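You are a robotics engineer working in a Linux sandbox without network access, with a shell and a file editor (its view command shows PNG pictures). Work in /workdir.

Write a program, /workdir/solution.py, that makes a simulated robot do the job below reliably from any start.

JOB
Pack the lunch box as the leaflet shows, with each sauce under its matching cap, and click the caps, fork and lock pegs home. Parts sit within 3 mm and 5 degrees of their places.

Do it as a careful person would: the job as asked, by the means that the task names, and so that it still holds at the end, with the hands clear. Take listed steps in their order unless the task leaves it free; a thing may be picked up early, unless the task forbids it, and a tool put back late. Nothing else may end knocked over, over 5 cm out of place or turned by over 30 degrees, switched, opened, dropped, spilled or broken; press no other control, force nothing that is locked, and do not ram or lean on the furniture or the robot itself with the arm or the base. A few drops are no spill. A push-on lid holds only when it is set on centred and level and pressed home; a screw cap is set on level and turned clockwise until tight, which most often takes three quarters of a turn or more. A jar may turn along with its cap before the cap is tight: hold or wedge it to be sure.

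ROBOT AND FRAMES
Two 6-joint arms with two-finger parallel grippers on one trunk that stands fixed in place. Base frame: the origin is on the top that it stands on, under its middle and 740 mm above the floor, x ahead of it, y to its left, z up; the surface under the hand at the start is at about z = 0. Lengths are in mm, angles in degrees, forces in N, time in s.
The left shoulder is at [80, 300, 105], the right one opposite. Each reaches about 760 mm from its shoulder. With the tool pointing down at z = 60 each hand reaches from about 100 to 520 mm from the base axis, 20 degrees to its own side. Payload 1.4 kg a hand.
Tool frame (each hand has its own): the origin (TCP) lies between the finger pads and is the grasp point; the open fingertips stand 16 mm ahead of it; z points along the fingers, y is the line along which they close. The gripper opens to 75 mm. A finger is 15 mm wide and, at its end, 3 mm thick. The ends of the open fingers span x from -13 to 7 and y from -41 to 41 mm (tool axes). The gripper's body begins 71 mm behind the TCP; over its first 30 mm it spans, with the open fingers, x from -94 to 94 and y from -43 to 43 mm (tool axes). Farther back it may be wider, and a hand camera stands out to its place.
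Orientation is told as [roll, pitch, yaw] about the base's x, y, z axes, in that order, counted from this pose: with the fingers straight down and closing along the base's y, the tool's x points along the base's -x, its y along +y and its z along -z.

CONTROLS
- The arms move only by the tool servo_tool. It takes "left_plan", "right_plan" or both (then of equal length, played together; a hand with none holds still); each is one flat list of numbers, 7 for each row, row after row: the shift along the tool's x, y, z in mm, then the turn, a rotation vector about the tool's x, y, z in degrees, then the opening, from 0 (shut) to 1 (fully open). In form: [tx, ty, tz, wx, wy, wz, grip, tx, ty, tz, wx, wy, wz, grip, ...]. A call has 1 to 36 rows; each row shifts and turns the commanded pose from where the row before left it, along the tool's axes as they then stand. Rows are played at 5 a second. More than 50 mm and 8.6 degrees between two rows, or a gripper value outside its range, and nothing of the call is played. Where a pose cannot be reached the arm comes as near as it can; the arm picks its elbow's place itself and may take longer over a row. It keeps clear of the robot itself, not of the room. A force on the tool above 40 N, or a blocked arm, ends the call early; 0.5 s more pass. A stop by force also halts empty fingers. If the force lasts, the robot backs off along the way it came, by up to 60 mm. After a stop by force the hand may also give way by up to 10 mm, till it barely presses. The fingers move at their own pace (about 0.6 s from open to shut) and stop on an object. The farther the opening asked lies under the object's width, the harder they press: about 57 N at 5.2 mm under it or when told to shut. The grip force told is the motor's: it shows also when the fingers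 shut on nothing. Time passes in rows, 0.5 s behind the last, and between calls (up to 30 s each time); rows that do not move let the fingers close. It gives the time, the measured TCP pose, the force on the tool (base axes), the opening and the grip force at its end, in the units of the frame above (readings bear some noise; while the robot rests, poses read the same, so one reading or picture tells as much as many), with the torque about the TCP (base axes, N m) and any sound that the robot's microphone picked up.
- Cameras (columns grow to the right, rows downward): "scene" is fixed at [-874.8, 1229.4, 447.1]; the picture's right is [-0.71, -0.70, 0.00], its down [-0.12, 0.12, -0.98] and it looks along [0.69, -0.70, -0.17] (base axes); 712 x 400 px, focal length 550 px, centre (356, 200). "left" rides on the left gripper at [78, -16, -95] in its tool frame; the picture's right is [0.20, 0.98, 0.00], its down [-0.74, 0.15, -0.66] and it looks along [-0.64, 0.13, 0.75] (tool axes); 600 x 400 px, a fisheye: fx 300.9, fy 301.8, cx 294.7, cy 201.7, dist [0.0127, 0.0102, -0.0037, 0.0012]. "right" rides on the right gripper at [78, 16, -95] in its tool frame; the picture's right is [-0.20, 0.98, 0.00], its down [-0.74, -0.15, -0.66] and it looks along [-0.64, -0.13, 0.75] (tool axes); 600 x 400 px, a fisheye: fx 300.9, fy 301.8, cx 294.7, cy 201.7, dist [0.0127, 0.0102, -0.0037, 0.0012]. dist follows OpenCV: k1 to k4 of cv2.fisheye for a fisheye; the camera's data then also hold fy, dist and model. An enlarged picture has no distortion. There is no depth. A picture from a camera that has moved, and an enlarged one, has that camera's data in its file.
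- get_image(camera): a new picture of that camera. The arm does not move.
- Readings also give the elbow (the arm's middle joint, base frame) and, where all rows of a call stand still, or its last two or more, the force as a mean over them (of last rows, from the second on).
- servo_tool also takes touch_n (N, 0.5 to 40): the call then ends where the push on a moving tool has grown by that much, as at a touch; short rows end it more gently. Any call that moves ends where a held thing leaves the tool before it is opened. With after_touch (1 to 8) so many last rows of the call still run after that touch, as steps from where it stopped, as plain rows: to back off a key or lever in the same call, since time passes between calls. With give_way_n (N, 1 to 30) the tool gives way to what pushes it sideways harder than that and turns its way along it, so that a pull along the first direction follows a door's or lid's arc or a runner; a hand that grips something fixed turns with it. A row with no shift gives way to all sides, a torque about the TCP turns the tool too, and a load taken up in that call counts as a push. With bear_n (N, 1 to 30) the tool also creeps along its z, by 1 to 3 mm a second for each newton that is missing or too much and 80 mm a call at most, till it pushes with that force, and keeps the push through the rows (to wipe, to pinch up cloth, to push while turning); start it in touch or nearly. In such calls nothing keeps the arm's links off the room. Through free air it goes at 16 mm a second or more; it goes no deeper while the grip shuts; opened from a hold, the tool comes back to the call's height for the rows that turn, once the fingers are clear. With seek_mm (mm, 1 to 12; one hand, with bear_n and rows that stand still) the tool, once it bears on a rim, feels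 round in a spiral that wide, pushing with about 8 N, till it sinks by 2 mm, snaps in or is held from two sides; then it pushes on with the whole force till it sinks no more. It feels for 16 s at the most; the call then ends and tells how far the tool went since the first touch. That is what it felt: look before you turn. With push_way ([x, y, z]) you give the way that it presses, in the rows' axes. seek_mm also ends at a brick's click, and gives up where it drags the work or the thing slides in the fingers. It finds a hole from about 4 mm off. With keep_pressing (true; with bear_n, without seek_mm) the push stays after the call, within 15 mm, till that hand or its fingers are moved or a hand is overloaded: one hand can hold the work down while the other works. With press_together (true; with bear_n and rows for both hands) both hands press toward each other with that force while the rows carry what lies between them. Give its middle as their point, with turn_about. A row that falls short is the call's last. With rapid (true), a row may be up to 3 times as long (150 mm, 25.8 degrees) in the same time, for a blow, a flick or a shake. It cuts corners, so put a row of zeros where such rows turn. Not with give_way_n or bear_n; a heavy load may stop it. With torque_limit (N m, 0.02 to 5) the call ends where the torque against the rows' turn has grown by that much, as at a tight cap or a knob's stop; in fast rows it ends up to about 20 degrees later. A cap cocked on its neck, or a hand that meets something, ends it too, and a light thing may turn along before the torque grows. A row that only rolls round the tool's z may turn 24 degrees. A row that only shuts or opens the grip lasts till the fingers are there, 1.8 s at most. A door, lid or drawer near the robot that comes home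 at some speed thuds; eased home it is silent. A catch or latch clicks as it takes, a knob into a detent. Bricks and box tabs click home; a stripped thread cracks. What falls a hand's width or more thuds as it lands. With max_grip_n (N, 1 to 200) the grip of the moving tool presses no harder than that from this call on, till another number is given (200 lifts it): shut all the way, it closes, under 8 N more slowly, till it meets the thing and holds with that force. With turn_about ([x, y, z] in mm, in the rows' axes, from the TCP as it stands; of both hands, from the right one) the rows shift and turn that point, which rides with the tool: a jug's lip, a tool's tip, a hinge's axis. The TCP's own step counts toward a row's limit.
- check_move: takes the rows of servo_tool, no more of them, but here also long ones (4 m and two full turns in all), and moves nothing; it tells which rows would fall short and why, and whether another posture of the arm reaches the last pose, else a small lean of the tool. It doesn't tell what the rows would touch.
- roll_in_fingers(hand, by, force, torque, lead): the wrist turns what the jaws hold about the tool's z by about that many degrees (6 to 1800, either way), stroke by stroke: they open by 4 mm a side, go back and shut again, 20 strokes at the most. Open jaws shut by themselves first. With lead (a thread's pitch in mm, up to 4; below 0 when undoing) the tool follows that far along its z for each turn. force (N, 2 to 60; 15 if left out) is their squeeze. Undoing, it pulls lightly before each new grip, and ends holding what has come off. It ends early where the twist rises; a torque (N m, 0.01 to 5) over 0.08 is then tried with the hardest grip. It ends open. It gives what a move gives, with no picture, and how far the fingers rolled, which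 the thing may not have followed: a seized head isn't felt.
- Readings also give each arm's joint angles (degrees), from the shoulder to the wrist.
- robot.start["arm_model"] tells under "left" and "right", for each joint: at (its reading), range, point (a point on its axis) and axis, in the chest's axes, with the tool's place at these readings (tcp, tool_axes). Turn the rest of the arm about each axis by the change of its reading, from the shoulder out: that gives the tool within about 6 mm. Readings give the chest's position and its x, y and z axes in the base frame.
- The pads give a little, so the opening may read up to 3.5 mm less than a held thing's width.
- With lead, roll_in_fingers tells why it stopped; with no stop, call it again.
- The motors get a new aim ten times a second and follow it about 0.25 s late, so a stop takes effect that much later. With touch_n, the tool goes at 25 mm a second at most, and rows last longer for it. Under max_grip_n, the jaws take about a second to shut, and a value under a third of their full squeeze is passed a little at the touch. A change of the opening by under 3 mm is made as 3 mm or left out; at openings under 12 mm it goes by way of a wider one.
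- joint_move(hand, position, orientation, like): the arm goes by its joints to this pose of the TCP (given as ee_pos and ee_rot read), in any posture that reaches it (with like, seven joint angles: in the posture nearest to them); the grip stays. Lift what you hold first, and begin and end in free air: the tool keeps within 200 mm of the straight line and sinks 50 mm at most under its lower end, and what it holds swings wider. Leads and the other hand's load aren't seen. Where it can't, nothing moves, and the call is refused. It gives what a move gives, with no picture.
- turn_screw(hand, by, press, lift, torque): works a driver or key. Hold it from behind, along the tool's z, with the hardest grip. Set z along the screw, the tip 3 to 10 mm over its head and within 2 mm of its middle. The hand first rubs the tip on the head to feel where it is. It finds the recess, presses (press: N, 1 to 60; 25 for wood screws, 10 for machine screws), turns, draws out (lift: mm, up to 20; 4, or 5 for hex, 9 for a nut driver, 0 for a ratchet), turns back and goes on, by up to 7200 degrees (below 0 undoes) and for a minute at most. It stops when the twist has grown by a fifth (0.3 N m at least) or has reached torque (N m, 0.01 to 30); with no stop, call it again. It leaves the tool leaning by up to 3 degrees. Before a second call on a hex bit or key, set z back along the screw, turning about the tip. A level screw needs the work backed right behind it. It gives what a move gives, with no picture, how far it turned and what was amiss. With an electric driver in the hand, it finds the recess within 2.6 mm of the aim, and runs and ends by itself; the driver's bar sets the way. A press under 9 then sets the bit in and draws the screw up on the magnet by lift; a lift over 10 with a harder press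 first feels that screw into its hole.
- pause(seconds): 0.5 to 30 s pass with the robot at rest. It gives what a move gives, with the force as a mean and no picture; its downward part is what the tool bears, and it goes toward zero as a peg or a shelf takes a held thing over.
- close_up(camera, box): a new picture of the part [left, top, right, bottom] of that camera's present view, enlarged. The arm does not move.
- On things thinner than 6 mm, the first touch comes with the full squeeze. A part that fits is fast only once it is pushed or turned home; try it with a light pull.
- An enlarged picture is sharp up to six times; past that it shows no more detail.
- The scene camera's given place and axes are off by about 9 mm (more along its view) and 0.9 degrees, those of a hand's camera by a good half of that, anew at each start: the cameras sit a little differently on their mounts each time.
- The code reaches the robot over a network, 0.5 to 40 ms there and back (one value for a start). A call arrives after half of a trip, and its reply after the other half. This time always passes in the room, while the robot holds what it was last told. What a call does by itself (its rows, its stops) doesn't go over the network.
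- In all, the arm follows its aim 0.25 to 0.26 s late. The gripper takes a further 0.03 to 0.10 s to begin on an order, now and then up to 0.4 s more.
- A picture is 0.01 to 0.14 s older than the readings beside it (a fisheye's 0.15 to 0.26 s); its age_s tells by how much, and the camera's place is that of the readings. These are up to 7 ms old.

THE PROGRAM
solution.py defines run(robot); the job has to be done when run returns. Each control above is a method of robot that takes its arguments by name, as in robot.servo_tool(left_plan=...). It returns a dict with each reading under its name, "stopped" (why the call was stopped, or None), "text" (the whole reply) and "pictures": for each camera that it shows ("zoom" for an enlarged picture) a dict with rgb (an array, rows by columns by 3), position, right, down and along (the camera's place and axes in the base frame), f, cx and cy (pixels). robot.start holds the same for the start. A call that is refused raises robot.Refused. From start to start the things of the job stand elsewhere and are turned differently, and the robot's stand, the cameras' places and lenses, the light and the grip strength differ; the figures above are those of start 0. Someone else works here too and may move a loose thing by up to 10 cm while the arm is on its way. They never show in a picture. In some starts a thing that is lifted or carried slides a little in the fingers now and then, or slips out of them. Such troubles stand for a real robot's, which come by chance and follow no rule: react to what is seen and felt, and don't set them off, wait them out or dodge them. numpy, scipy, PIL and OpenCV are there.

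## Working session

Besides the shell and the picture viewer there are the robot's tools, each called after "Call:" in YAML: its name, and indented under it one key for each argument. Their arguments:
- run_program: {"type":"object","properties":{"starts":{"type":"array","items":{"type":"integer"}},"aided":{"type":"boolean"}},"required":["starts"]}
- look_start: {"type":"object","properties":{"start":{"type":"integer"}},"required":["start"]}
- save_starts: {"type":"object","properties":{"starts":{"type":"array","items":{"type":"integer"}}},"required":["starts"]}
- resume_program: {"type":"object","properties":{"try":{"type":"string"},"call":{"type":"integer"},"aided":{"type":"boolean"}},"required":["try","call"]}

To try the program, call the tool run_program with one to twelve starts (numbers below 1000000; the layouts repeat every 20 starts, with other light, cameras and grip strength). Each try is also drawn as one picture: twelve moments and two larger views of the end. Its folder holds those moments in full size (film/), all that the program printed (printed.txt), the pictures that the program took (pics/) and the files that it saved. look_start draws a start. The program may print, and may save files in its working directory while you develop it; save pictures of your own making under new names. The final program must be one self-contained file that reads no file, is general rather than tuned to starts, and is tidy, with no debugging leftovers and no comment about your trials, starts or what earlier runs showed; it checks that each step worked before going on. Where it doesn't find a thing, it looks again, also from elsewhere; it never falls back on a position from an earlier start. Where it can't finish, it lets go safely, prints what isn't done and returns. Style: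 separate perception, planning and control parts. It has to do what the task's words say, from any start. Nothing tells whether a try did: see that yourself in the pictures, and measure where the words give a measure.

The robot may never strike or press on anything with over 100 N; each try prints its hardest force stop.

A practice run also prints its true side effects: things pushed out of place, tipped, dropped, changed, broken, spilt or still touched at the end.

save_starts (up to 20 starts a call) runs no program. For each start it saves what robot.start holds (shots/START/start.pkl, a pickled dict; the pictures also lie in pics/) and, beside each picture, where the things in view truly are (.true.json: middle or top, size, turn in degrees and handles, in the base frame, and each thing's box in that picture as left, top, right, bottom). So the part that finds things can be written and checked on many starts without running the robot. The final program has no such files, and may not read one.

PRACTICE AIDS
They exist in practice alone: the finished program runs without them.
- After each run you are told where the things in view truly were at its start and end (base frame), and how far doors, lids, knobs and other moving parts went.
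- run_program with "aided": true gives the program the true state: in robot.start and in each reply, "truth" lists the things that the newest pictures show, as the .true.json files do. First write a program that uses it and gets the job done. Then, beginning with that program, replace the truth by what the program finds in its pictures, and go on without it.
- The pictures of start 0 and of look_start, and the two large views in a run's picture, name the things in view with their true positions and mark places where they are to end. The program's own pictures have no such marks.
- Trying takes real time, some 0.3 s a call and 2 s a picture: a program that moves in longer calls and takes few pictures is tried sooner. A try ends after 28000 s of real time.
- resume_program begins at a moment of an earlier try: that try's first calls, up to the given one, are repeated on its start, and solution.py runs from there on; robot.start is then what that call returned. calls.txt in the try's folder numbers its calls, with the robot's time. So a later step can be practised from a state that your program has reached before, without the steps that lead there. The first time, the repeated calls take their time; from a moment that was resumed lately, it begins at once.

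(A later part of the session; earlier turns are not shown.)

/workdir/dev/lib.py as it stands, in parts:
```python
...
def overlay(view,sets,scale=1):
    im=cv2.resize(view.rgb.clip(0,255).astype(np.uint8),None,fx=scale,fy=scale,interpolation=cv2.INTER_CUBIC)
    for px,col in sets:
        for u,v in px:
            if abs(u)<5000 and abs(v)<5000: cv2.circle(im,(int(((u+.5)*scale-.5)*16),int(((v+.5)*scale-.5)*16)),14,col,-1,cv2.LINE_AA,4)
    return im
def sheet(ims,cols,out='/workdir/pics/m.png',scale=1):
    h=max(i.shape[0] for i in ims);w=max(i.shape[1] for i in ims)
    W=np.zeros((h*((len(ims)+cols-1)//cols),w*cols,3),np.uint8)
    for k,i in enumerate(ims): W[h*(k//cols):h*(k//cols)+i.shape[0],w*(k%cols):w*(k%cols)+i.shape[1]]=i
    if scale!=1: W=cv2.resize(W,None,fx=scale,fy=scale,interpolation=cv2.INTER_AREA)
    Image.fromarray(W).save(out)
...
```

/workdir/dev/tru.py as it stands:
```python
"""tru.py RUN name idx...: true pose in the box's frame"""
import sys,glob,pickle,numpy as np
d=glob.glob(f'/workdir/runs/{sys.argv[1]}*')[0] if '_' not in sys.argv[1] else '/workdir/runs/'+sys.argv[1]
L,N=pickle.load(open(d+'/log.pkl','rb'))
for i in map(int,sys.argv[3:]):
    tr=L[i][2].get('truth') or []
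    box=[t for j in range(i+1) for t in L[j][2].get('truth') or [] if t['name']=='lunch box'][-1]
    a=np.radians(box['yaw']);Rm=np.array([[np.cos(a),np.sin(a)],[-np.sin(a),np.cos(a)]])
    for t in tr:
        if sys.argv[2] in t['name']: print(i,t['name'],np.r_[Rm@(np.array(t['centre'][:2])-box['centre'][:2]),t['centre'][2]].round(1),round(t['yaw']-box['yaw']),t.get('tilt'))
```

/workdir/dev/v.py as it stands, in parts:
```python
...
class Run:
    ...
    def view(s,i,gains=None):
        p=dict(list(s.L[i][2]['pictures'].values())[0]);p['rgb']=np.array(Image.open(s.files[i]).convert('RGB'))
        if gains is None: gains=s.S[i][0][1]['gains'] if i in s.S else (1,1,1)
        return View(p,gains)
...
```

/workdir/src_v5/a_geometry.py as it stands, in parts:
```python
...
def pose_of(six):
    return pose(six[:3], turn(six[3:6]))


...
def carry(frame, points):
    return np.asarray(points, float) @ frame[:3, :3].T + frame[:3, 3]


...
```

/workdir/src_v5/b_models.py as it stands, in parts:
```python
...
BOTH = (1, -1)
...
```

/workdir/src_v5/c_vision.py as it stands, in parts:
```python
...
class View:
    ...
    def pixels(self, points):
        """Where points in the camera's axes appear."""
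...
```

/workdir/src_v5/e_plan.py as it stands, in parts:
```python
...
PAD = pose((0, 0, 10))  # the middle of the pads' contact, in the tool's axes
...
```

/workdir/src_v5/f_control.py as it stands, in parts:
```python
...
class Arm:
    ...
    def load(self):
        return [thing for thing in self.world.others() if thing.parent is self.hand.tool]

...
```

View /workdir/pics/m.png

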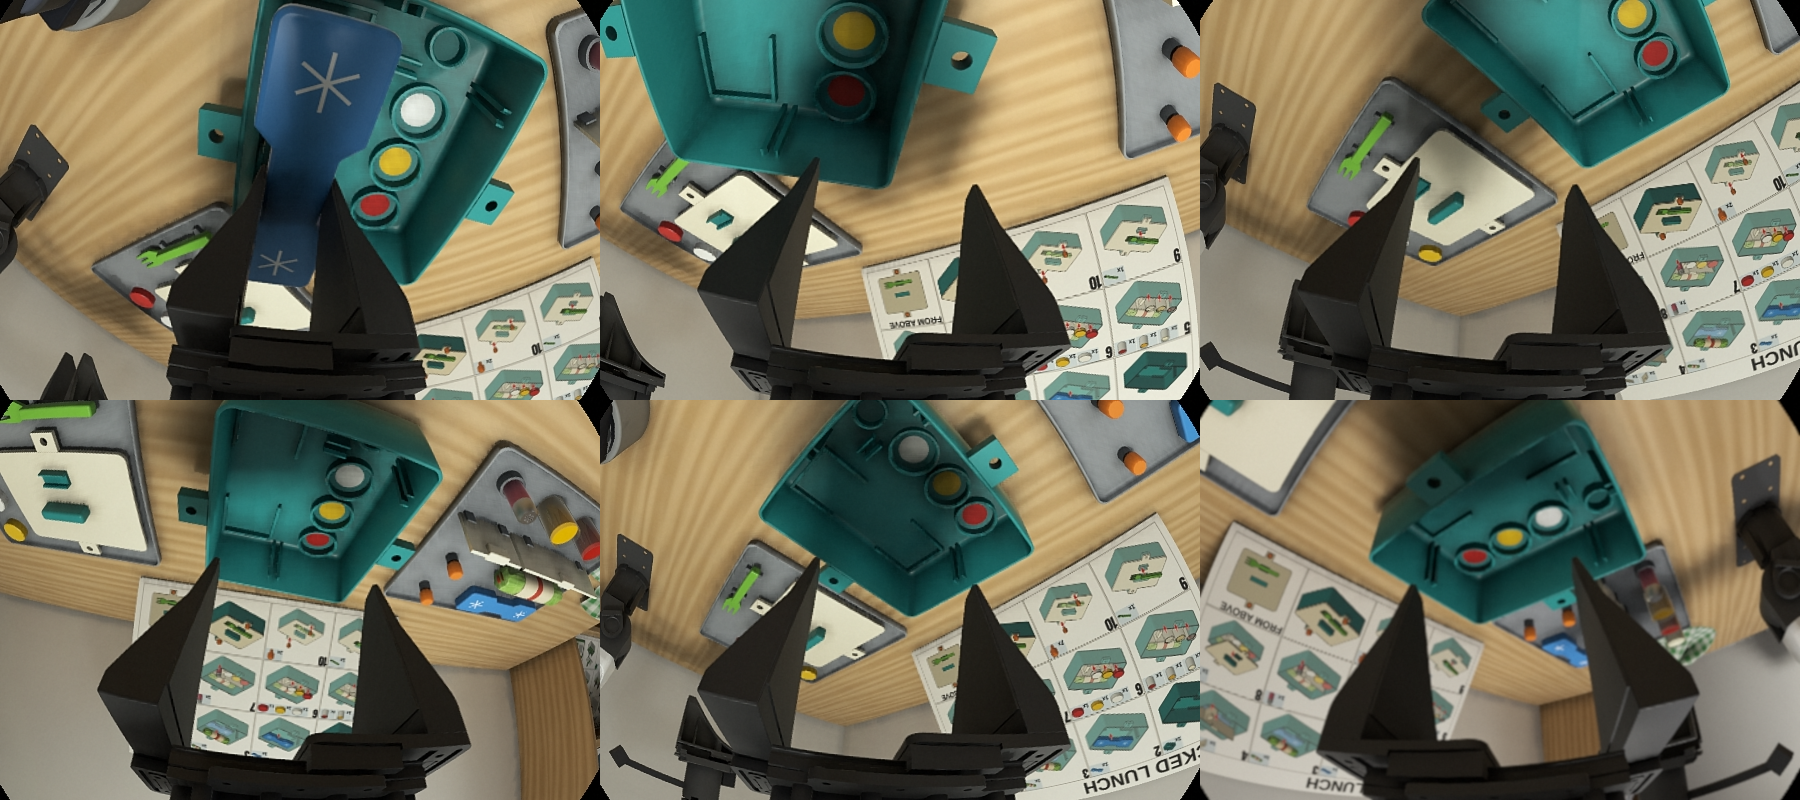

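```bash
cd /workdir && sed -n 1,235p src/c_vision.py
```

```text
# ======================================================================================
# Perception: pictures
# ======================================================================================

GAMMA = 1.8
# Each colour as log(red / green) and log(blue / green), and what its brightness counts for.
COLOURS = {
    "teal": (-0.85, 0.0, 0.0), "blue": (-0.7, 0.4, 0.0), "green": (-0.25, -0.8, 0.0),
    "red": (1.1, -0.05, 0.0), "orange": (0.6, -0.6, 0.0), "yellow": (0.2, -1.25, 0.0),
    "pink": (0.6, 0.25, 0.0), "grey": (0.0, 0.05, 0.0), "cream": (0.04, -0.13, 0.25),
    "mauve": (0.33, 0.0, 0.0), "tan": (0.12, -0.42, 0.0), "milky": (-0.01, -0.08, 0.0),
    "white": (0.0, -0.05, 0.7), "glare": (0.0, -0.05, 0.7), "dark": (0.0, 0.0, -0.7), "hole": (None, None, -0.7),
}
ANY_COLOUR = ("metal", "clear", "rim")
VEILED = {"mauve": "red", "tan": "yellow", "milky": "milky"}  # sauces seen through a pot's wall, and as they are
FAINT = ("clear", "rim", "glare")  # outlines that often do not show
SHOT_DOUBT = (1.6, 1.6, 0.5, 0.3, 0.3, 0.4)  # how far pictures from different places disagree


def unlikeness(rgb, colour):
    """How far each pixel is from the named colour. Only differences of it count for white and dark."""
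    r, g, b = np.moveaxis(np.log(rgb + 12.0), -1, 0)
    red, blue, light = COLOURS[colour]
    hue = 0 if red is None else np.hypot(r - g - red, b - g - blue)
    return hue - light * (g - (5.3 if light > 0 else 4.0))


def ends_colour(colour, inner, outer, shade=False):
    """From 0 to 1, how surely the colour ends between two pixels.

    Metal and clear plastic take on any colour; with shade, pale things may be darker than what is behind them.
    """
    if colour in ANY_COLOUR:
        return 0.7 * ramp(np.abs(np.log((inner + 12) / (outer + 12))).max(-1), 0.03, 0.2)
    if colour in VEILED:
        alike = ramp(-np.minimum(unlikeness(inner, colour), 0.5 * unlikeness(inner, VEILED[colour]) + 0.1), -0.3, -0.18)
        return alike * ends_colour("clear", inner, outer) / 0.7
    if shade and colour in ("white", "cream", "glare"):
        neutral = ramp(-unlikeness(inner, "grey"), -0.6, -0.35)
        return np.maximum(ends_colour(colour, inner, outer), 0.8 * neutral * ends_colour("clear", inner, outer))
    inner, outer = unlikeness(inner, colour), unlikeness(outer, colour)
    return ramp(outer - inner, 0.03, 0.22) * ramp(-inner, -1.15, -0.6)


def colour_gains(picture):
    """Gains that take out a hand camera's colour cast, judged by the dark grey gripper."""
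    pixels = picture["rgb"][300:395, 100:500].reshape(-1, 3).astype(float)
    brightness = pixels.sum(1)
    low, high = np.percentile(brightness, (10, 45))
    tint = pixels[(brightness >= low) & (brightness <= high)].mean(0)
    return (tint[1] / tint) ** 0.7


class View:
    """A picture with its lens, its colours balanced by the given gains."""

    def __init__(self, picture, gains=(1, 1, 1)):
        light = cv2.GaussianBlur(picture["rgb"].astype(np.float32) ** GAMMA, (0, 0), 0.7)
        self.rgb = np.minimum(light ** (1 / GAMMA) * np.float32(gains), 255 * min(gains))
        self.focal = np.array([picture["f"], picture.get("fy", picture["f"])])
        self.centre = np.array([picture["cx"], picture["cy"]]) - 0.5
        self.bend = np.r_[picture["dist"][::-1], 1] if picture.get("model") == "fisheye" else None

    def pixels(self, points):
        """Where points in the camera's axes appear."""
        side, ahead = points[..., :2], points[..., 2]
        if self.bend is None:
            return self.centre + self.focal * side / np.maximum(ahead, 1e-3)[..., None]
        off = np.linalg.norm(side, axis=-1) + 1e-9
        angle = np.arctan2(off, ahead)
        bent = angle * np.polyval(self.bend, np.minimum(angle, 1.5) ** 2)
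        return self.centre + self.focal * side * (bent / off)[..., None]

    def shows(self, pixels, margin=4):
        size = np.array(self.rgb.shape[1::-1])
        inside = ((pixels >= margin) & (pixels <= size - 1 - margin)).all(-1)
        if self.bend is not None:
            inside &= np.linalg.norm(pixels - self.centre, axis=-1) < 322 - margin
        return inside

    def colours(self, pixels):
        pixels = pixels.astype(np.float32)
        return cv2.remap(self.rgb, pixels[..., 0], pixels[..., 1], cv2.INTER_LINEAR, borderMode=cv2.BORDER_REPLICATE)

    def covered(self, shapes, colour=None):
        """A mask of the pixels that the given (shape, frame) take up, or only their parts of one colour."""
        mask = np.zeros(self.rgb.shape[:2], np.uint8)
        for shape, frame in shapes:
            for solid in shape.bulk if colour is None else [s for s in shape.looks if s.colour == colour]:
                points = carry(frame, solid.outline(inverse(frame)[:3, 3], 0.01)[0])
                points = points[points[:, 2] > 0.2 * np.linalg.norm(points, axis=1)]
                if len(points) > 2:
                    cv2.fillConvexPoly(mask, cv2.convexHull(self.pixels(points).round().astype(np.int32)), 1)
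        return cv2.dilate(mask, np.ones((5, 5), np.uint8)) > 0

    def borders(self, pixels, normals, colour, reach, shade, count=4):
        """For each pixel, the clearest places along its normal where the colour ends, and their worth."""
        steps = np.arange(-reach - 3, reach + 3.1, 0.5)
        line = pixels[:, None] + steps[None, :, None] * normals[:, None]
        beside = 1.2 * (normals[:, ::-1] * (1, -1))[:, None]
        rgb = (self.colours(line - beside) + self.colours(line) + self.colours(line + beside)) / 3
        light = rgb ** GAMMA
        change = light[:, 7:-5] - light[:, 5:-7]
        grey = change.mean(-1)
        slope = np.sqrt(grey ** 2 + 3 * ((change - grey[..., None]) ** 2).mean(-1))
        contrast = slope / (GAMMA * ((light[:, :-12] + light[:, 12:]).mean(-1) / 2 + 1) ** (1 - 1 / GAMMA))
        inner, outer = (rgb[:, :-12] + rgb[:, 2:-10]) / 2, (rgb[:, 12:] + rgb[:, 10:-2]) / 2
        worth = ends_colour(colour, inner, outer, shade) * ramp(contrast, 1.0, 5)
        worth[:, 1:-1] *= (slope[:, 1:-1] >= slope[:, :-2]) & (slope[:, 1:-1] > slope[:, 2:])
        worth[:, [0, -1]] = 0
        best = np.argsort(-worth * contrast ** 0.3, axis=1)[:, :count].clip(1, slope.shape[1] - 2)
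        row = np.arange(len(best))[:, None]
        before, at, after = slope[row, best - 1], slope[row, best], slope[row, best + 1]
        fine = (0.25 * (after - before) / np.maximum(2 * at - before - after, 1e-6)).clip(-0.25, 0.25)
        contrast = contrast[row, best]
        worth = worth[row, best] * (contrast / (contrast.max(1, keepdims=True) + 1e-6)) ** 0.5
        return steps[6:-6][best] + fine, worth * (np.diff(best, axis=1, prepend=-1) != 0)


class Contour:
    """The visible outline of a shape at frame (camera axes); others lists (shape, frame) that may hide it."""

    def __init__(self, view, shape, frame, others=(), spacing=4.0, clipped=True):
        eye, drawn = inverse(frame)[:3, 3], shape.looks
        found = [solid.outline(eye, spacing / view.focal[0]) for solid in drawn]
        points, out = np.concatenate([f[0] for f in found]), np.concatenate([f[1] for f in found])
        owners = np.repeat(np.arange(len(drawn)), [len(f[0]) for f in found])
        keep = view.shows(view.pixels(carry(frame, points))) | (not clipped)
        points, out, owners = points[keep], out[keep], owners[keep]
        colours = np.array([solid.colour for solid in drawn])[owners]
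        distance = np.linalg.norm(points - eye, axis=1)
        pixel = out * (distance / view.focal[0])[:, None]
        keep = np.ones(len(points), bool)
        for one, other in itertools.permutations(shape.overlap, 2):
            keep &= (owners != one) | np.isfinite(drawn[other].entry(eye, points))
        for index, (other, there) in enumerate([(shape, frame), *others]):
            change = inverse(there) @ frame
            origin = carry(change, eye)
            outer = carry(change, points + pixel * (3.5 if index else 2.5))
            inner = carry(change, points - pixel * (3.5 if index else 0.5))
            for solid in other.bulk:
                alike = (colours == solid.colour) & (index == 0 or solid.colour != "clear")
                behind = solid.entry(origin, outer)
                keep &= ~(alike & np.isfinite(behind))
                if index or solid.colour != "clear":
                    keep &= alike & (index == 0) | (np.minimum(behind, solid.entry(origin, inner)) > 1 - 4.0 / distance)
        self.points, self.colours, self.owners = points[keep], colours[keep], owners[keep]
        self.scale = view.focal[0] / distance[keep]
        self.pixels = view.pixels(carry(frame, self.points))
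        along = view.pixels(carry(frame, self.points + 1e-3 * np.cross(out[keep], self.points - eye))) - self.pixels
        across = view.pixels(carry(frame, self.points + 0.1 * out[keep])) - self.pixels
        normals = along[:, ::-1] * (1, -1) / (np.linalg.norm(along, axis=1)[:, None] + 1e-12)
        self.normals = normals * np.sign((across * normals).sum(1))[:, None]

    def borders(self, view, reach, shade=True):
        offsets, worth = np.zeros((2, len(self.points), 4))
        for colour in set(self.colours):
            mine = self.colours == colour
            offsets[mine], worth[mine] = view.borders(self.pixels[mine], self.normals[mine], colour, reach, shade)
        return offsets, worth


@dataclass
class Match:
    """A correction of a thing's pose (in its own axes), and how well the outline bears it out."""
    change: np.ndarray
    prior: np.ndarray  # the covariance of the pose before
    spread: np.ndarray  # and after
    support: float = 0.0  # the share of the visible outline that was found
    length: float = 0.0  # its length
    weakest: float = 0.0  # that share among the parts that fix its place along x, or else along y
    in_view: float = 0.0  # the length of the visible outline
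    surprise: float = 0.0  # the correction's square, measured by the prior

    def good(self):
        return self.support > 0.55 and self.length > 15 and self.surprise < 40

    def sure(self):
        return self.good() and self.support > 0.72 and self.surprise < 20

    def evidence(self, prior):
        """The log-likelihood of what was seen, had the pose's covariance been prior."""
        inv = np.linalg.inv
        information, pull = inv(self.spread) - inv(self.prior), inv(self.spread) @ self.change
        narrowing = np.linalg.slogdet(np.eye(6) + prior @ information)[1]
        return 0.5 * (pull @ inv(information + inv(prior)) @ pull - narrowing)

    def beats(self, other):
        """Whether this match, made with more doubt than the other, explains the picture clearly better."""
        likelier = self.good() and self.evidence(self.prior) > self.evidence(other.prior) + 2.5
        return self.good() and self.support > other.support + (-0.02 if likelier else 0.1)


def guesses(rates, offsets, worth, spread, noise, count=120):
    """Pose corrections that each agree with a few borders drawn by chance."""
    dice = np.random.default_rng(len(rates))
    changes, spreads = np.zeros((count, len(spread))), np.tile(spread, (count, 1, 1))
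    chance = worth.max(1) + 1e-6
    for _ in range(14):
        point = dice.choice(len(rates), count, p=chance / chance.sum())
        pull = np.einsum("hij,hj->hi", spreads, rates[point])
        variance = (pull * rates[point]).sum(1) + (2 * noise[point]) ** 2
        miss = offsets[point] - (rates[point] * changes).sum(1)[:, None]
        odds = np.c_[worth[point] * np.exp(-0.5 * miss ** 2 / variance[:, None]), np.full(count, 0.05)]
        drawn = (odds.cumsum(1) < dice.random(count)[:, None] * odds.sum(1)[:, None]).sum(1)
        gain = pull * ((drawn < miss.shape[1]) / variance)[:, None]
        changes += gain * miss[np.arange(count), np.minimum(drawn, miss.shape[1] - 1)][:, None]
        spreads -= gain[:, :, None] * pull[:, None, :]
    return changes


def refine(changes, rates, offsets, worth, stiffness, noise, weight, widths):
    """Draws each correction toward the borders near it; gives them with their merits and information."""
    for width in widths:
        miss = offsets - (changes @ rates.T)[:, :, None]
        near = worth * np.exp(-0.5 * (miss / (width * noise[:, None])) ** 2)
        share = near / (near.sum(2, keepdims=True) + 0.15) * (weight / noise ** 2)[:, None]
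        information = np.einsum("hn,ni,nj->hij", share.sum(2), rates, rates, optimize=True) + stiffness
        changes = np.linalg.solve(information, ((share * offsets).sum(2) @ rates)[..., None])[..., 0]
    merit = 2 * weight * np.log1p(near.max(2) / 0.15).sum(1) - 0.5 * ((changes @ stiffness) * changes).sum(1)
    return changes, merit, information


def match(view, shape, frame, spread, others=(), shade=True):
    """Fits a thing's outline to the picture, starting from frame with the covariance spread."""
    prior = block_diag(spread, 1.0)
    stiffness, change = np.linalg.inv(prior), np.zeros(7)
    for widest in (45, 10, 4, 2.5):
        contour = Contour(view, shape, frame @ pose_of(change), others)
        if len(contour.points) < 8:
            return Match(np.zeros(6), spread, spread)
        rates = slopes(lambda step: (view.pixels(carry(frame @ pose_of(change[:6] + step), contour.points))
                                     * contour.normals).sum(1), 6)
        blurred = np.isin(contour.colours, ("clear", "rim"))
```

```bash
cd /workdir/dev && cat > rib.py <<'EOF'
from v import *
R=Run('042_start26');ims=[]
def wire(x0,x1,y0,y1,z0,z1):
    c=np.array(list(itertools.product((x0,x1),(y0,y1),(z0,z1))))
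    return np.concatenate([np.linspace(a,b,int(np.linalg.norm(a-b)/2.5)+2) for a in c for b in c if (a!=b).sum()==1 and (a<=b).all() and max(a[2],b[2])==z1])
P=np.concatenate([wire(s*79,s*81,16,68,4,12) for s in BOTH]+[wire(s*38,s*81,42+t*24.5,42+t*26.5,4,12) for s in BOTH for t in BOTH])
ids=[i for i in sorted(R.S) if i<70 and any(n=='lunch box' and k['found'] for n,k in R.S[i])];print(ids)
for i in [65]+ids[3:6]:
    k=[k for n,k in R.S[i] if n=='lunch box'][-1];T=k['frame']@pose_of(k['change']);v=R.view(i);v.rgb=(v.rgb/255).clip(0,1)**0.6*300
    px=v.pixels(carry(T,P));c=px[(px[:,1]>0)].mean(0)*4
    im=overlay(v,[(px,(255,0,255))],4);x,y=int(np.clip(c[0]-400,0,1600)),int(np.clip(c[1]-270,0,1060));ims.append(im[y:y+540,x:x+800])
sheet(ims,2)
EOF
OMP_NUM_THREADS=1 python3 rib.py; python3 tru.py 042_start24 ice 85 88 94 101 123 130 151 155 173
```

```text
[18, 20, 23, 25, 28, 50, 52, 65]
85 ice pack [ 2.9 41.7 27. ] -1 8
88 ice pack [-2.2 42.  25. ] -1 8
94 ice pack [ 0.4 40.3 24. ] 0 8
101 ice pack [-4.7 40.6 19. ] 0 7
123 ice pack [-0.3 41.5 24. ] -1 7
130 ice pack [-1.2 41.7 20. ] -1 7
151 ice pack [-1.5 40.8 26. ] 0 8
155 ice pack [-2.7 40.1 19. ] 0 8
173 ice pack [ 1.7 41.  27. ] 0 8
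```

View /workdir/pics/m.png

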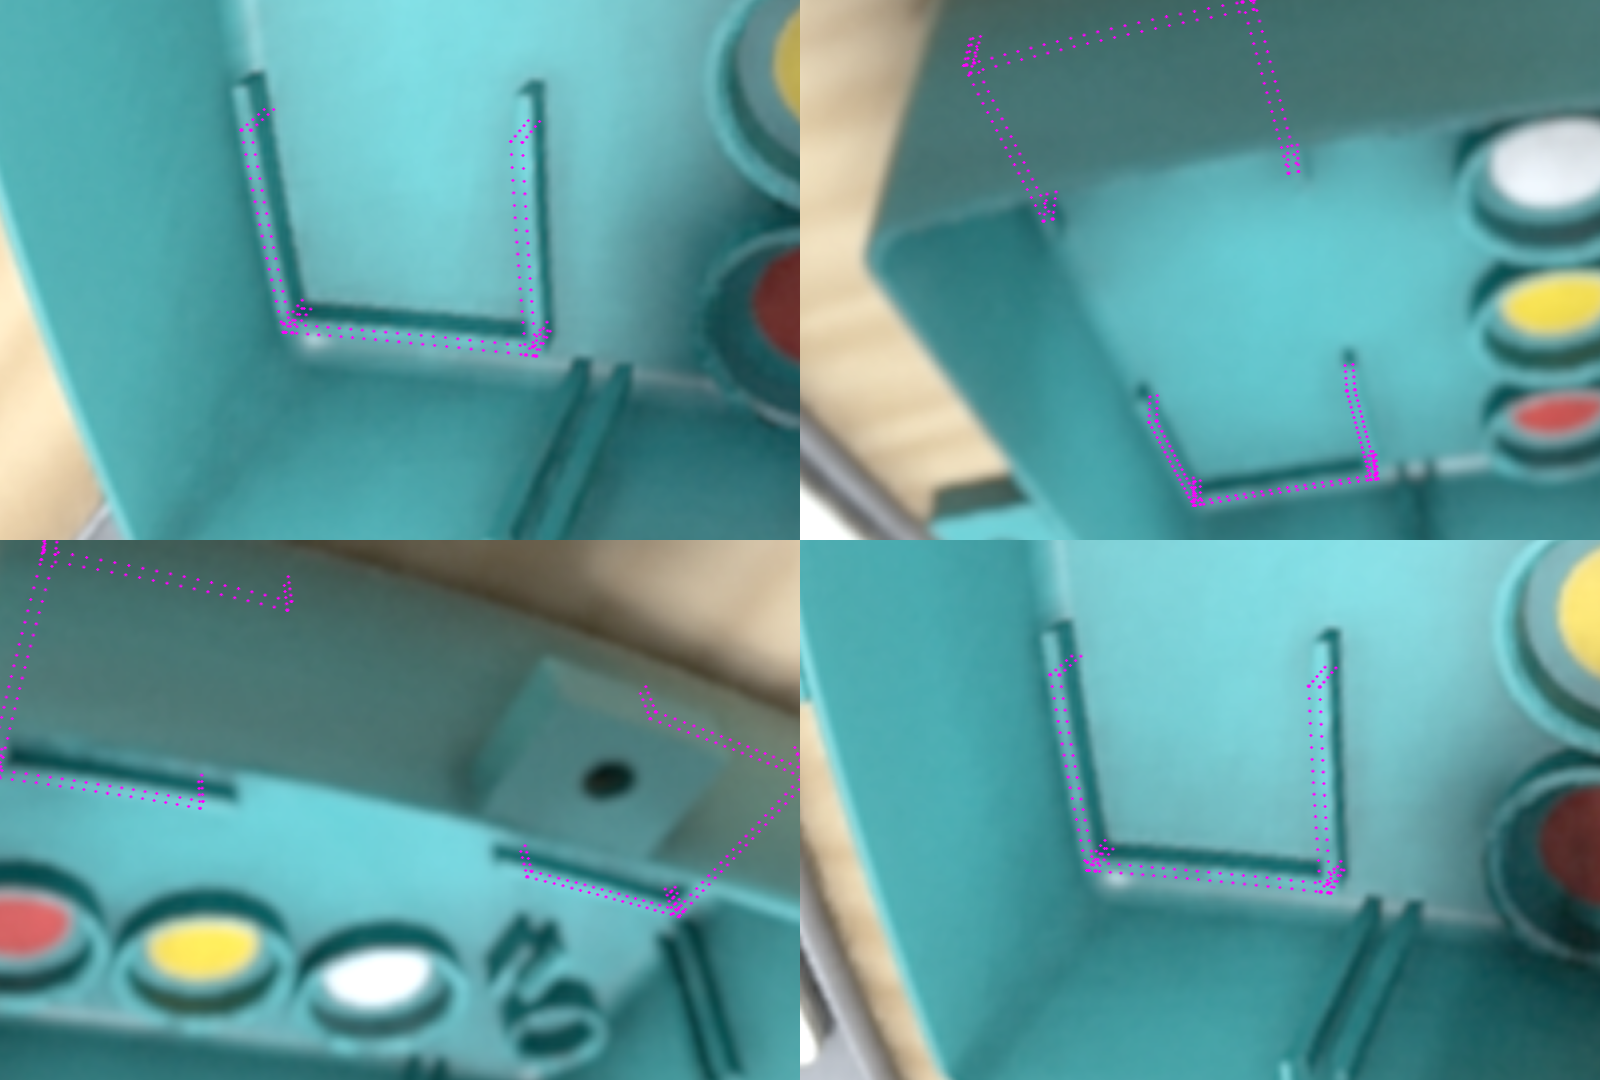

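```bash
cd /workdir/dev && cat > js.py <<'EOF'
"""js.py run a b: joint aims and moves"""
from v import *
d=f'/workdir/runs/{sys.argv[1]}';L,N=pickle.load(open(d+'/log.pkl','rb'));S=[(i,aa[1],k) for i,aa,k in N if aa[0]=='send'];p=None
f=lambda v:' '.join(f'{x:5.2f}' for x in v)
for i,nm,k in S:
    if int(sys.argv[2])<=i<=int(sys.argv[3]) and p is not None:
        print(i,len(L[i][1][nm+'_plan'])//7,'daim',f(k['aim']-p['aim']),'| dq',f(k['q']-p['q']),'| aim-q',f(k['aim']-k['q']),'| d',(k['pose']@PAD-p['pose']@PAD)[:3,3].round(1))
    p=k
print(p['q'].round(),[k['sag'] for i,nm,k in S if i<=int(sys.argv[3])][-1])
EOF
OMP_NUM_THREADS=1 python3 js.py 042_start24 78 100;OMP_NUM_THREADS=1 python3 js.py 042_start22 196 205; OMP_NUM_THREADS=1 python3 js.py 042_start22 226 245; cat x_stiff.py | head -5; ls *.py | wc -l
```

```text
78 3 daim  0.21  0.40  1.38 -1.58  0.09 -0.01 | dq  0.08  0.02  1.08 -1.30  0.01 -0.02 | aim-q  0.32 -0.05  0.75 -0.54  0.22  0.10 | d [-0.2 -0.5 -4.9]
79 6 daim -0.01  0.40  1.70 -1.94  0.09  0.09 | dq  0.04  0.09  1.82 -1.91  0.01  0.04 | aim-q  0.27  0.26  0.63 -0.57  0.31  0.15 | d [-0.3  0.6 -8.5]
80 6 daim  0.00  0.56  1.45 -1.86  0.09  0.06 | dq  0.11  0.66  1.31 -1.85  0.40  0.00 | aim-q  0.17  0.16  0.77 -0.57  0.00  0.21 | d [ 1.  -0.7 -9.9]
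81 3 daim  0.00  0.36  1.52 -1.80 -0.57  0.07 | dq  0.05  0.47  1.47 -1.66 -0.21  0.05 | aim-q  0.12  0.05  0.82 -0.72 -0.36  0.23 | d [-1.1  0.6 -9.1]
82 3 daim  0.00  0.33  1.42 -1.88  0.02 -0.01 | dq  0.02  0.48  1.23 -1.82  0.01  0.02 | aim-q  0.10 -0.11  1.01 -0.78 -0.35  0.20 | d [ 0.3 -0.8 -8.3]
83 3 daim  0.00  0.33  1.45 -1.83  0.00  0.00 | dq  0.05  0.18  1.48 -1.66  0.01  0.05 | aim-q  0.05  0.04  0.98 -0.96 -0.35  0.15 | d [-0.5  0.9 -7.4]
84 2 daim  0.00  0.00  0.00  0.00  0.00  0.00 | dq  0.00  0.09 -0.13  0.13 -0.00 -0.00 | aim-q  0.05 -0.05  1.11 -1.09 -0.35  0.15 | d [-0.  0.  0.]
86 2 daim  0.00  0.51 -1.36 -0.44  0.49  0.60 | dq  0.03  0.36 -0.29 -0.72  0.19  0.43 | aim-q  0.02  0.11  0.04 -0.81 -0.05  0.32 | d [ 1.3 -4.  -0.7]
87 2 daim  0.00  0.00  0.00  0.00  0.00  0.00 | dq  0.00  0.01 -0.01  0.01 -0.00 -0.01 | aim-q  0.02  0.10  0.05 -0.81 -0.04  0.33 | d [ 0. -0. -0.]
89 3 daim -0.57  0.52 -0.75  1.58 -0.21 -0.43 | dq -0.04  0.26 -0.47  0.70 -0.02  0.04 | aim-q -0.51  0.35 -0.23  0.06 -0.24 -0.14 | d [0.1 0.5 0.5]
90 2 daim -0.14  0.19 -0.21  0.32  0.00 -0.23 | dq -0.22  0.39 -0.62  0.66 -0.05 -0.22 | aim-q -0.43  0.16  0.18 -0.28 -0.19 -0.15 | d [1.4 0.3 0.3]
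91 2 daim  0.00 -0.69  1.06 -0.58  0.00  0.00 | dq  0.00 -0.00 -0.02  0.02  0.00  0.03 | aim-q -0.43 -0.53  1.27 -0.88 -0.20 -0.19 | d [ 0.  -0.   0.1]
92 2 daim  0.00 -0.47  0.24 -0.15  0.00  0.00 | dq  0.00 -0.01  0.51 -0.42  0.01  0.09 | aim-q -0.43 -0.99  0.99 -0.61 -0.20 -0.28 | d [-0.3  0.9 -2.1]
93 2 daim  0.00  0.00  0.00  0.00  0.00  0.00 | dq  0.00  0.00  0.00  0.00  0.00  0.00 | aim-q -0.43 -0.99  0.99 -0.61 -0.20 -0.28 | d [0. 0. 0.]
95 3 daim  0.87  1.83 -1.91  0.97  1.26  0.74 | dq  0.04  0.22 -0.38  0.25  0.63  0.25 | aim-q  0.41  0.62 -0.55  0.11  0.43  0.21 | d [ 1.5  0.2 -0.1]
96 2 daim  0.30  0.41 -0.53  0.24  0.30  0.09 | dq  0.47  0.98 -1.17  0.61  0.70  0.17 | aim-q  0.23  0.04  0.10 -0.25  0.03  0.13 | d [-0.1 -2.5 -1.3]
97 2 daim  0.00 -1.28  1.13 -0.62 -0.57  0.00 | dq  0.03 -0.18  0.25 -0.19 -0.19  0.03 | aim-q  0.21 -1.07  0.98 -0.69 -0.36  0.10 | d [-0.8  0.1  0.1]
98 2 daim  0.00 -0.01  0.49 -0.57 -0.06  0.00 | dq  0.00 -0.34  0.84 -0.90 -0.08 -0.02 | aim-q  0.21 -0.74  0.64 -0.36 -0.33  0.12 | d [-0.3  0.2 -1.5]
99 3 daim  0.00  1.48  0.50 -0.79  0.00  0.00 | dq  0.00  0.10  0.18 -0.68 -0.08  0.01 | aim-q  0.21  0.65  0.96 -0.47 -0.26  0.12 | d [ 0.4 -1.8 -1.4]
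100 4 daim  0.00  0.33  0.72 -1.06  0.22  0.00 | dq  0.04  0.06  0.26 -0.53  0.12  0.05 | aim-q  0.16  0.92  1.42 -1.00 -0.15  0.07 | d [ 0.3 -0.7 -1.6]
[ -3. -10. 106.  83.  90.   3.] [ 0.02 -0.31  0.3  -0.23 -0.14 -0.03]
197 6 daim -0.75 -0.26  3.44 -3.19 -1.20 -0.11 | dq -0.10  0.32  2.30 -2.51 -0.36  0.27 | aim-q -0.24  0.31  0.11 -0.10 -0.27  0.09 | d [  0.8  -1.6 -11.7]
198 3 daim -0.11 -1.22  1.10 -1.04 -0.26 -0.52 | dq -0.12 -0.15  0.81 -0.77 -0.14 -0.22 | aim-q -0.23 -0.76  0.41 -0.37 -0.40 -0.21 | d [ 0.5  0.3 -2.6]
199 2 daim  0.00  0.00  0.00  0.00  0.00  0.00 | dq  0.00  0.00  0.00  0.00  0.00  0.00 | aim-q -0.23 -0.76  0.41 -0.37 -0.40 -0.21 | d [0. 0. 0.]
201 2 daim  0.01 -0.12  0.73 -0.74 -0.22  0.01 | dq -0.11 -0.02  0.39 -0.38 -0.51  0.00 | aim-q -0.11 -0.87  0.75 -0.74 -0.11 -0.20 | d [-0.7 -0.4 -1.8]
202 2 daim  0.00 -0.11  0.31 -0.32  0.53  0.00 | dq -0.01 -0.26  0.69 -0.58  0.23 -0.02 | aim-q -0.10 -0.72  0.37 -0.47  0.19 -0.18 | d [ 0.5  0.7 -1.5]
203 2 daim  0.00  0.61 -1.01  0.42  0.00  0.00 | dq  0.00 -0.02 -0.01 -0.06 -0.01 -0.10 | aim-q -0.10 -0.09 -0.64  0.01  0.20 -0.08 | d [ 0.2 -0.2  0.2]
204 2 daim  0.00  0.55 -0.17  0.25  0.00  0.00 | dq  0.00  0.24 -0.65  0.31  0.05  0.11 | aim-q -0.10  0.22 -0.15 -0.05  0.15 -0.18 | d [ 0.8 -1.1  1.5]
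205 3 daim  0.27 -1.02  2.83 -2.17  0.00  0.00 | dq  0.10 -0.85  1.60 -1.67 -0.04 -0.13 | aim-q  0.07  0.05  1.07 -0.55  0.18 -0.05 | d [-0.2 -0.7 -1.9]
[ -3. -12. 108.  82.  89.  -1.] [ 0.07 -0.24  0.14 -0.24 -0.03 -0.02]
227 3 daim  0.00 -1.09  2.46 -1.90  0.22  0.12 | dq  0.00  0.03  1.37 -1.12  0.02  0.33 | aim-q  0.06 -0.52  0.45 -0.38  0.28  0.10 | d [-0.3  0.5 -6.3]
228 3 daim  0.00 -0.30  1.25 -1.23  0.08 -0.39 | dq  0.00 -0.32  1.82 -1.58  0.14  0.08 | aim-q  0.06 -0.50 -0.13 -0.02  0.22 -0.37 | d [ 0.1  0.8 -6.1]
229 2 daim  0.00  0.00  0.00  0.00  0.00  0.00 | dq  0.00  0.00  0.00  0.00  0.00  0.00 | aim-q  0.06 -0.50 -0.13 -0.02  0.22 -0.37 | d [0. 0. 0.]
231 2 daim  0.00  0.50 -1.31  0.64  0.00 -0.24 | dq  0.00  0.02 -0.86  0.55 -0.03 -0.34 | aim-q  0.06 -0.03 -0.59  0.07  0.24 -0.27 | d [ 0.2 -0.8  3.4]
232 2 daim  0.00  0.00  1.00 -0.63 -0.00  0.21 | dq  0.00 -0.06  0.32 -0.67 -0.02 -0.02 | aim-q  0.06  0.03  0.10  0.11  0.26 -0.03 | d [ 0.9 -1.3 -1. ]
233 2 daim  0.00  0.66 -0.45  0.72 -0.01  0.25 | dq  0.00  0.14  0.12  0.76 -0.03 -0.05 | aim-q  0.06  0.55 -0.47  0.08  0.28  0.28 | d [-2.2  3.1 -1.5]
234 2 daim  0.00  0.00 -0.60 -0.69  0.09  0.11 | dq  0.00  0.31 -0.95 -0.27  0.19  0.35 | aim-q  0.06  0.24 -0.13 -0.34  0.18  0.04 | d [ 3.2 -4.1  2.4]
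235 2 daim  0.00  0.00  0.00  0.00  0.00  0.00 | dq  0.00  0.00  0.00  0.00  0.00  0.00 | aim-q  0.06  0.24 -0.13 -0.34  0.18  0.04 | d [0. 0. 0.]
237 2 daim  0.00 -1.28  1.45 -0.10 -0.25 -0.45 | dq  0.00 -0.08  0.69 -0.08 -0.12 -0.40 | aim-q  0.06 -0.96  0.64 -0.35  0.05 -0.01 | d [-1.3  2.  -2.4]
238 2 daim  0.00 -0.20  0.10  0.01  0.00  0.50 | dq  0.00  0.07 -0.09  0.09 -0.04  0.31 | aim-q  0.06 -1.23  0.83 -0.43  0.08  0.18 | d [-0.3 -0.2 -0. ]
239 2 daim  0.00 -0.25  0.16 -0.10  0.00 -0.21 | dq  0.00 -0.58  0.47 -0.28  0.10  0.05 | aim-q  0.06 -0.90  0.52 -0.25 -0.02 -0.08 | d [-0.3  0.8  1.5]
240 2 daim  0.00  0.00  0.00  0.00  0.00  0.00 | dq  0.00  0.00  0.00  0.00  0.00  0.00 | aim-q  0.06 -0.90  0.52 -0.25 -0.02 -0.08 | d [0. 0. 0.]
242 2 daim  0.00  1.07  0.40 -0.44  0.00 -0.24 | dq  0.00  0.04  0.82 -0.63 -0.03 -0.31 | aim-q  0.06  0.14  0.10 -0.06  0.01 -0.01 | d [-0.2  0.8 -4.1]
243 2 daim  0.00  0.14 -1.19  0.61  0.00  0.49 | dq  0.00  0.07 -1.11  0.72  0.04  0.28 | aim-q  0.06  0.21  0.03 -0.18 -0.03  0.20 | d [ 0.7 -1.3  4.5]
244 2 daim  0.00  0.05  1.27 -0.78 -0.22  0.00 | dq  0.00  0.07  0.67 -0.54 -0.00  0.15 | aim-q  0.06  0.20  0.63 -0.41 -0.24  0.05 | d [-0.2  0.3 -3.4]
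245 3 daim  0.00 -0.00  1.95 -1.87  0.00 -0.46 | dq  0.00 -0.63  1.03 -0.93 -0.14 -0.20 | aim-q  0.06  0.82  1.55 -1.35 -0.10 -0.21 | d [-0.4  0.1 -0.7]
[ -3. -12. 108.  82.  89.  -1.] [ 0.08 -0.31  0.23 -0.21 -0.06 -0.06]


def run(robot):
    world = World(robot.start); arms = {n: Arm(robot, world, n) for n in SIDES}
    box = world.add(BOX)
100
```

```bash
cd /workdir; wc -l src/*; ls runs | tail -20; cat build.sh
```

```text
   213 src/a_geometry.py
   272 src/b_models.py
   377 src/c_vision.py
   349 src/d_estimate.py
   486 src/e_plan.py
   173 src/f_control.py
   474 src/g_job.py
  2344 total
035_start9
036_start11
036_start12
036_start13
037_start14
037_start15
037_start16
038_start17
038_start18
038_start19
039_start19
040_start3
041_start19
041_start3
042_start20
042_start21
042_start22
042_start24
042_start25
042_start26
#!/bin/bash
# build.sh [final] | build.sh [settings file] [post file]
cd /workdir
cat src/[a-z]_*.py > solution.py
if [ "$1" != final ]; then [ -n "$1" ] && cat "$1" >> solution.py; cat dev/record.py >> solution.py; [ -n "$2" ] && cat "$2" >> solution.py; fi
python3 -m py_compile solution.py && wc -l solution.py
```

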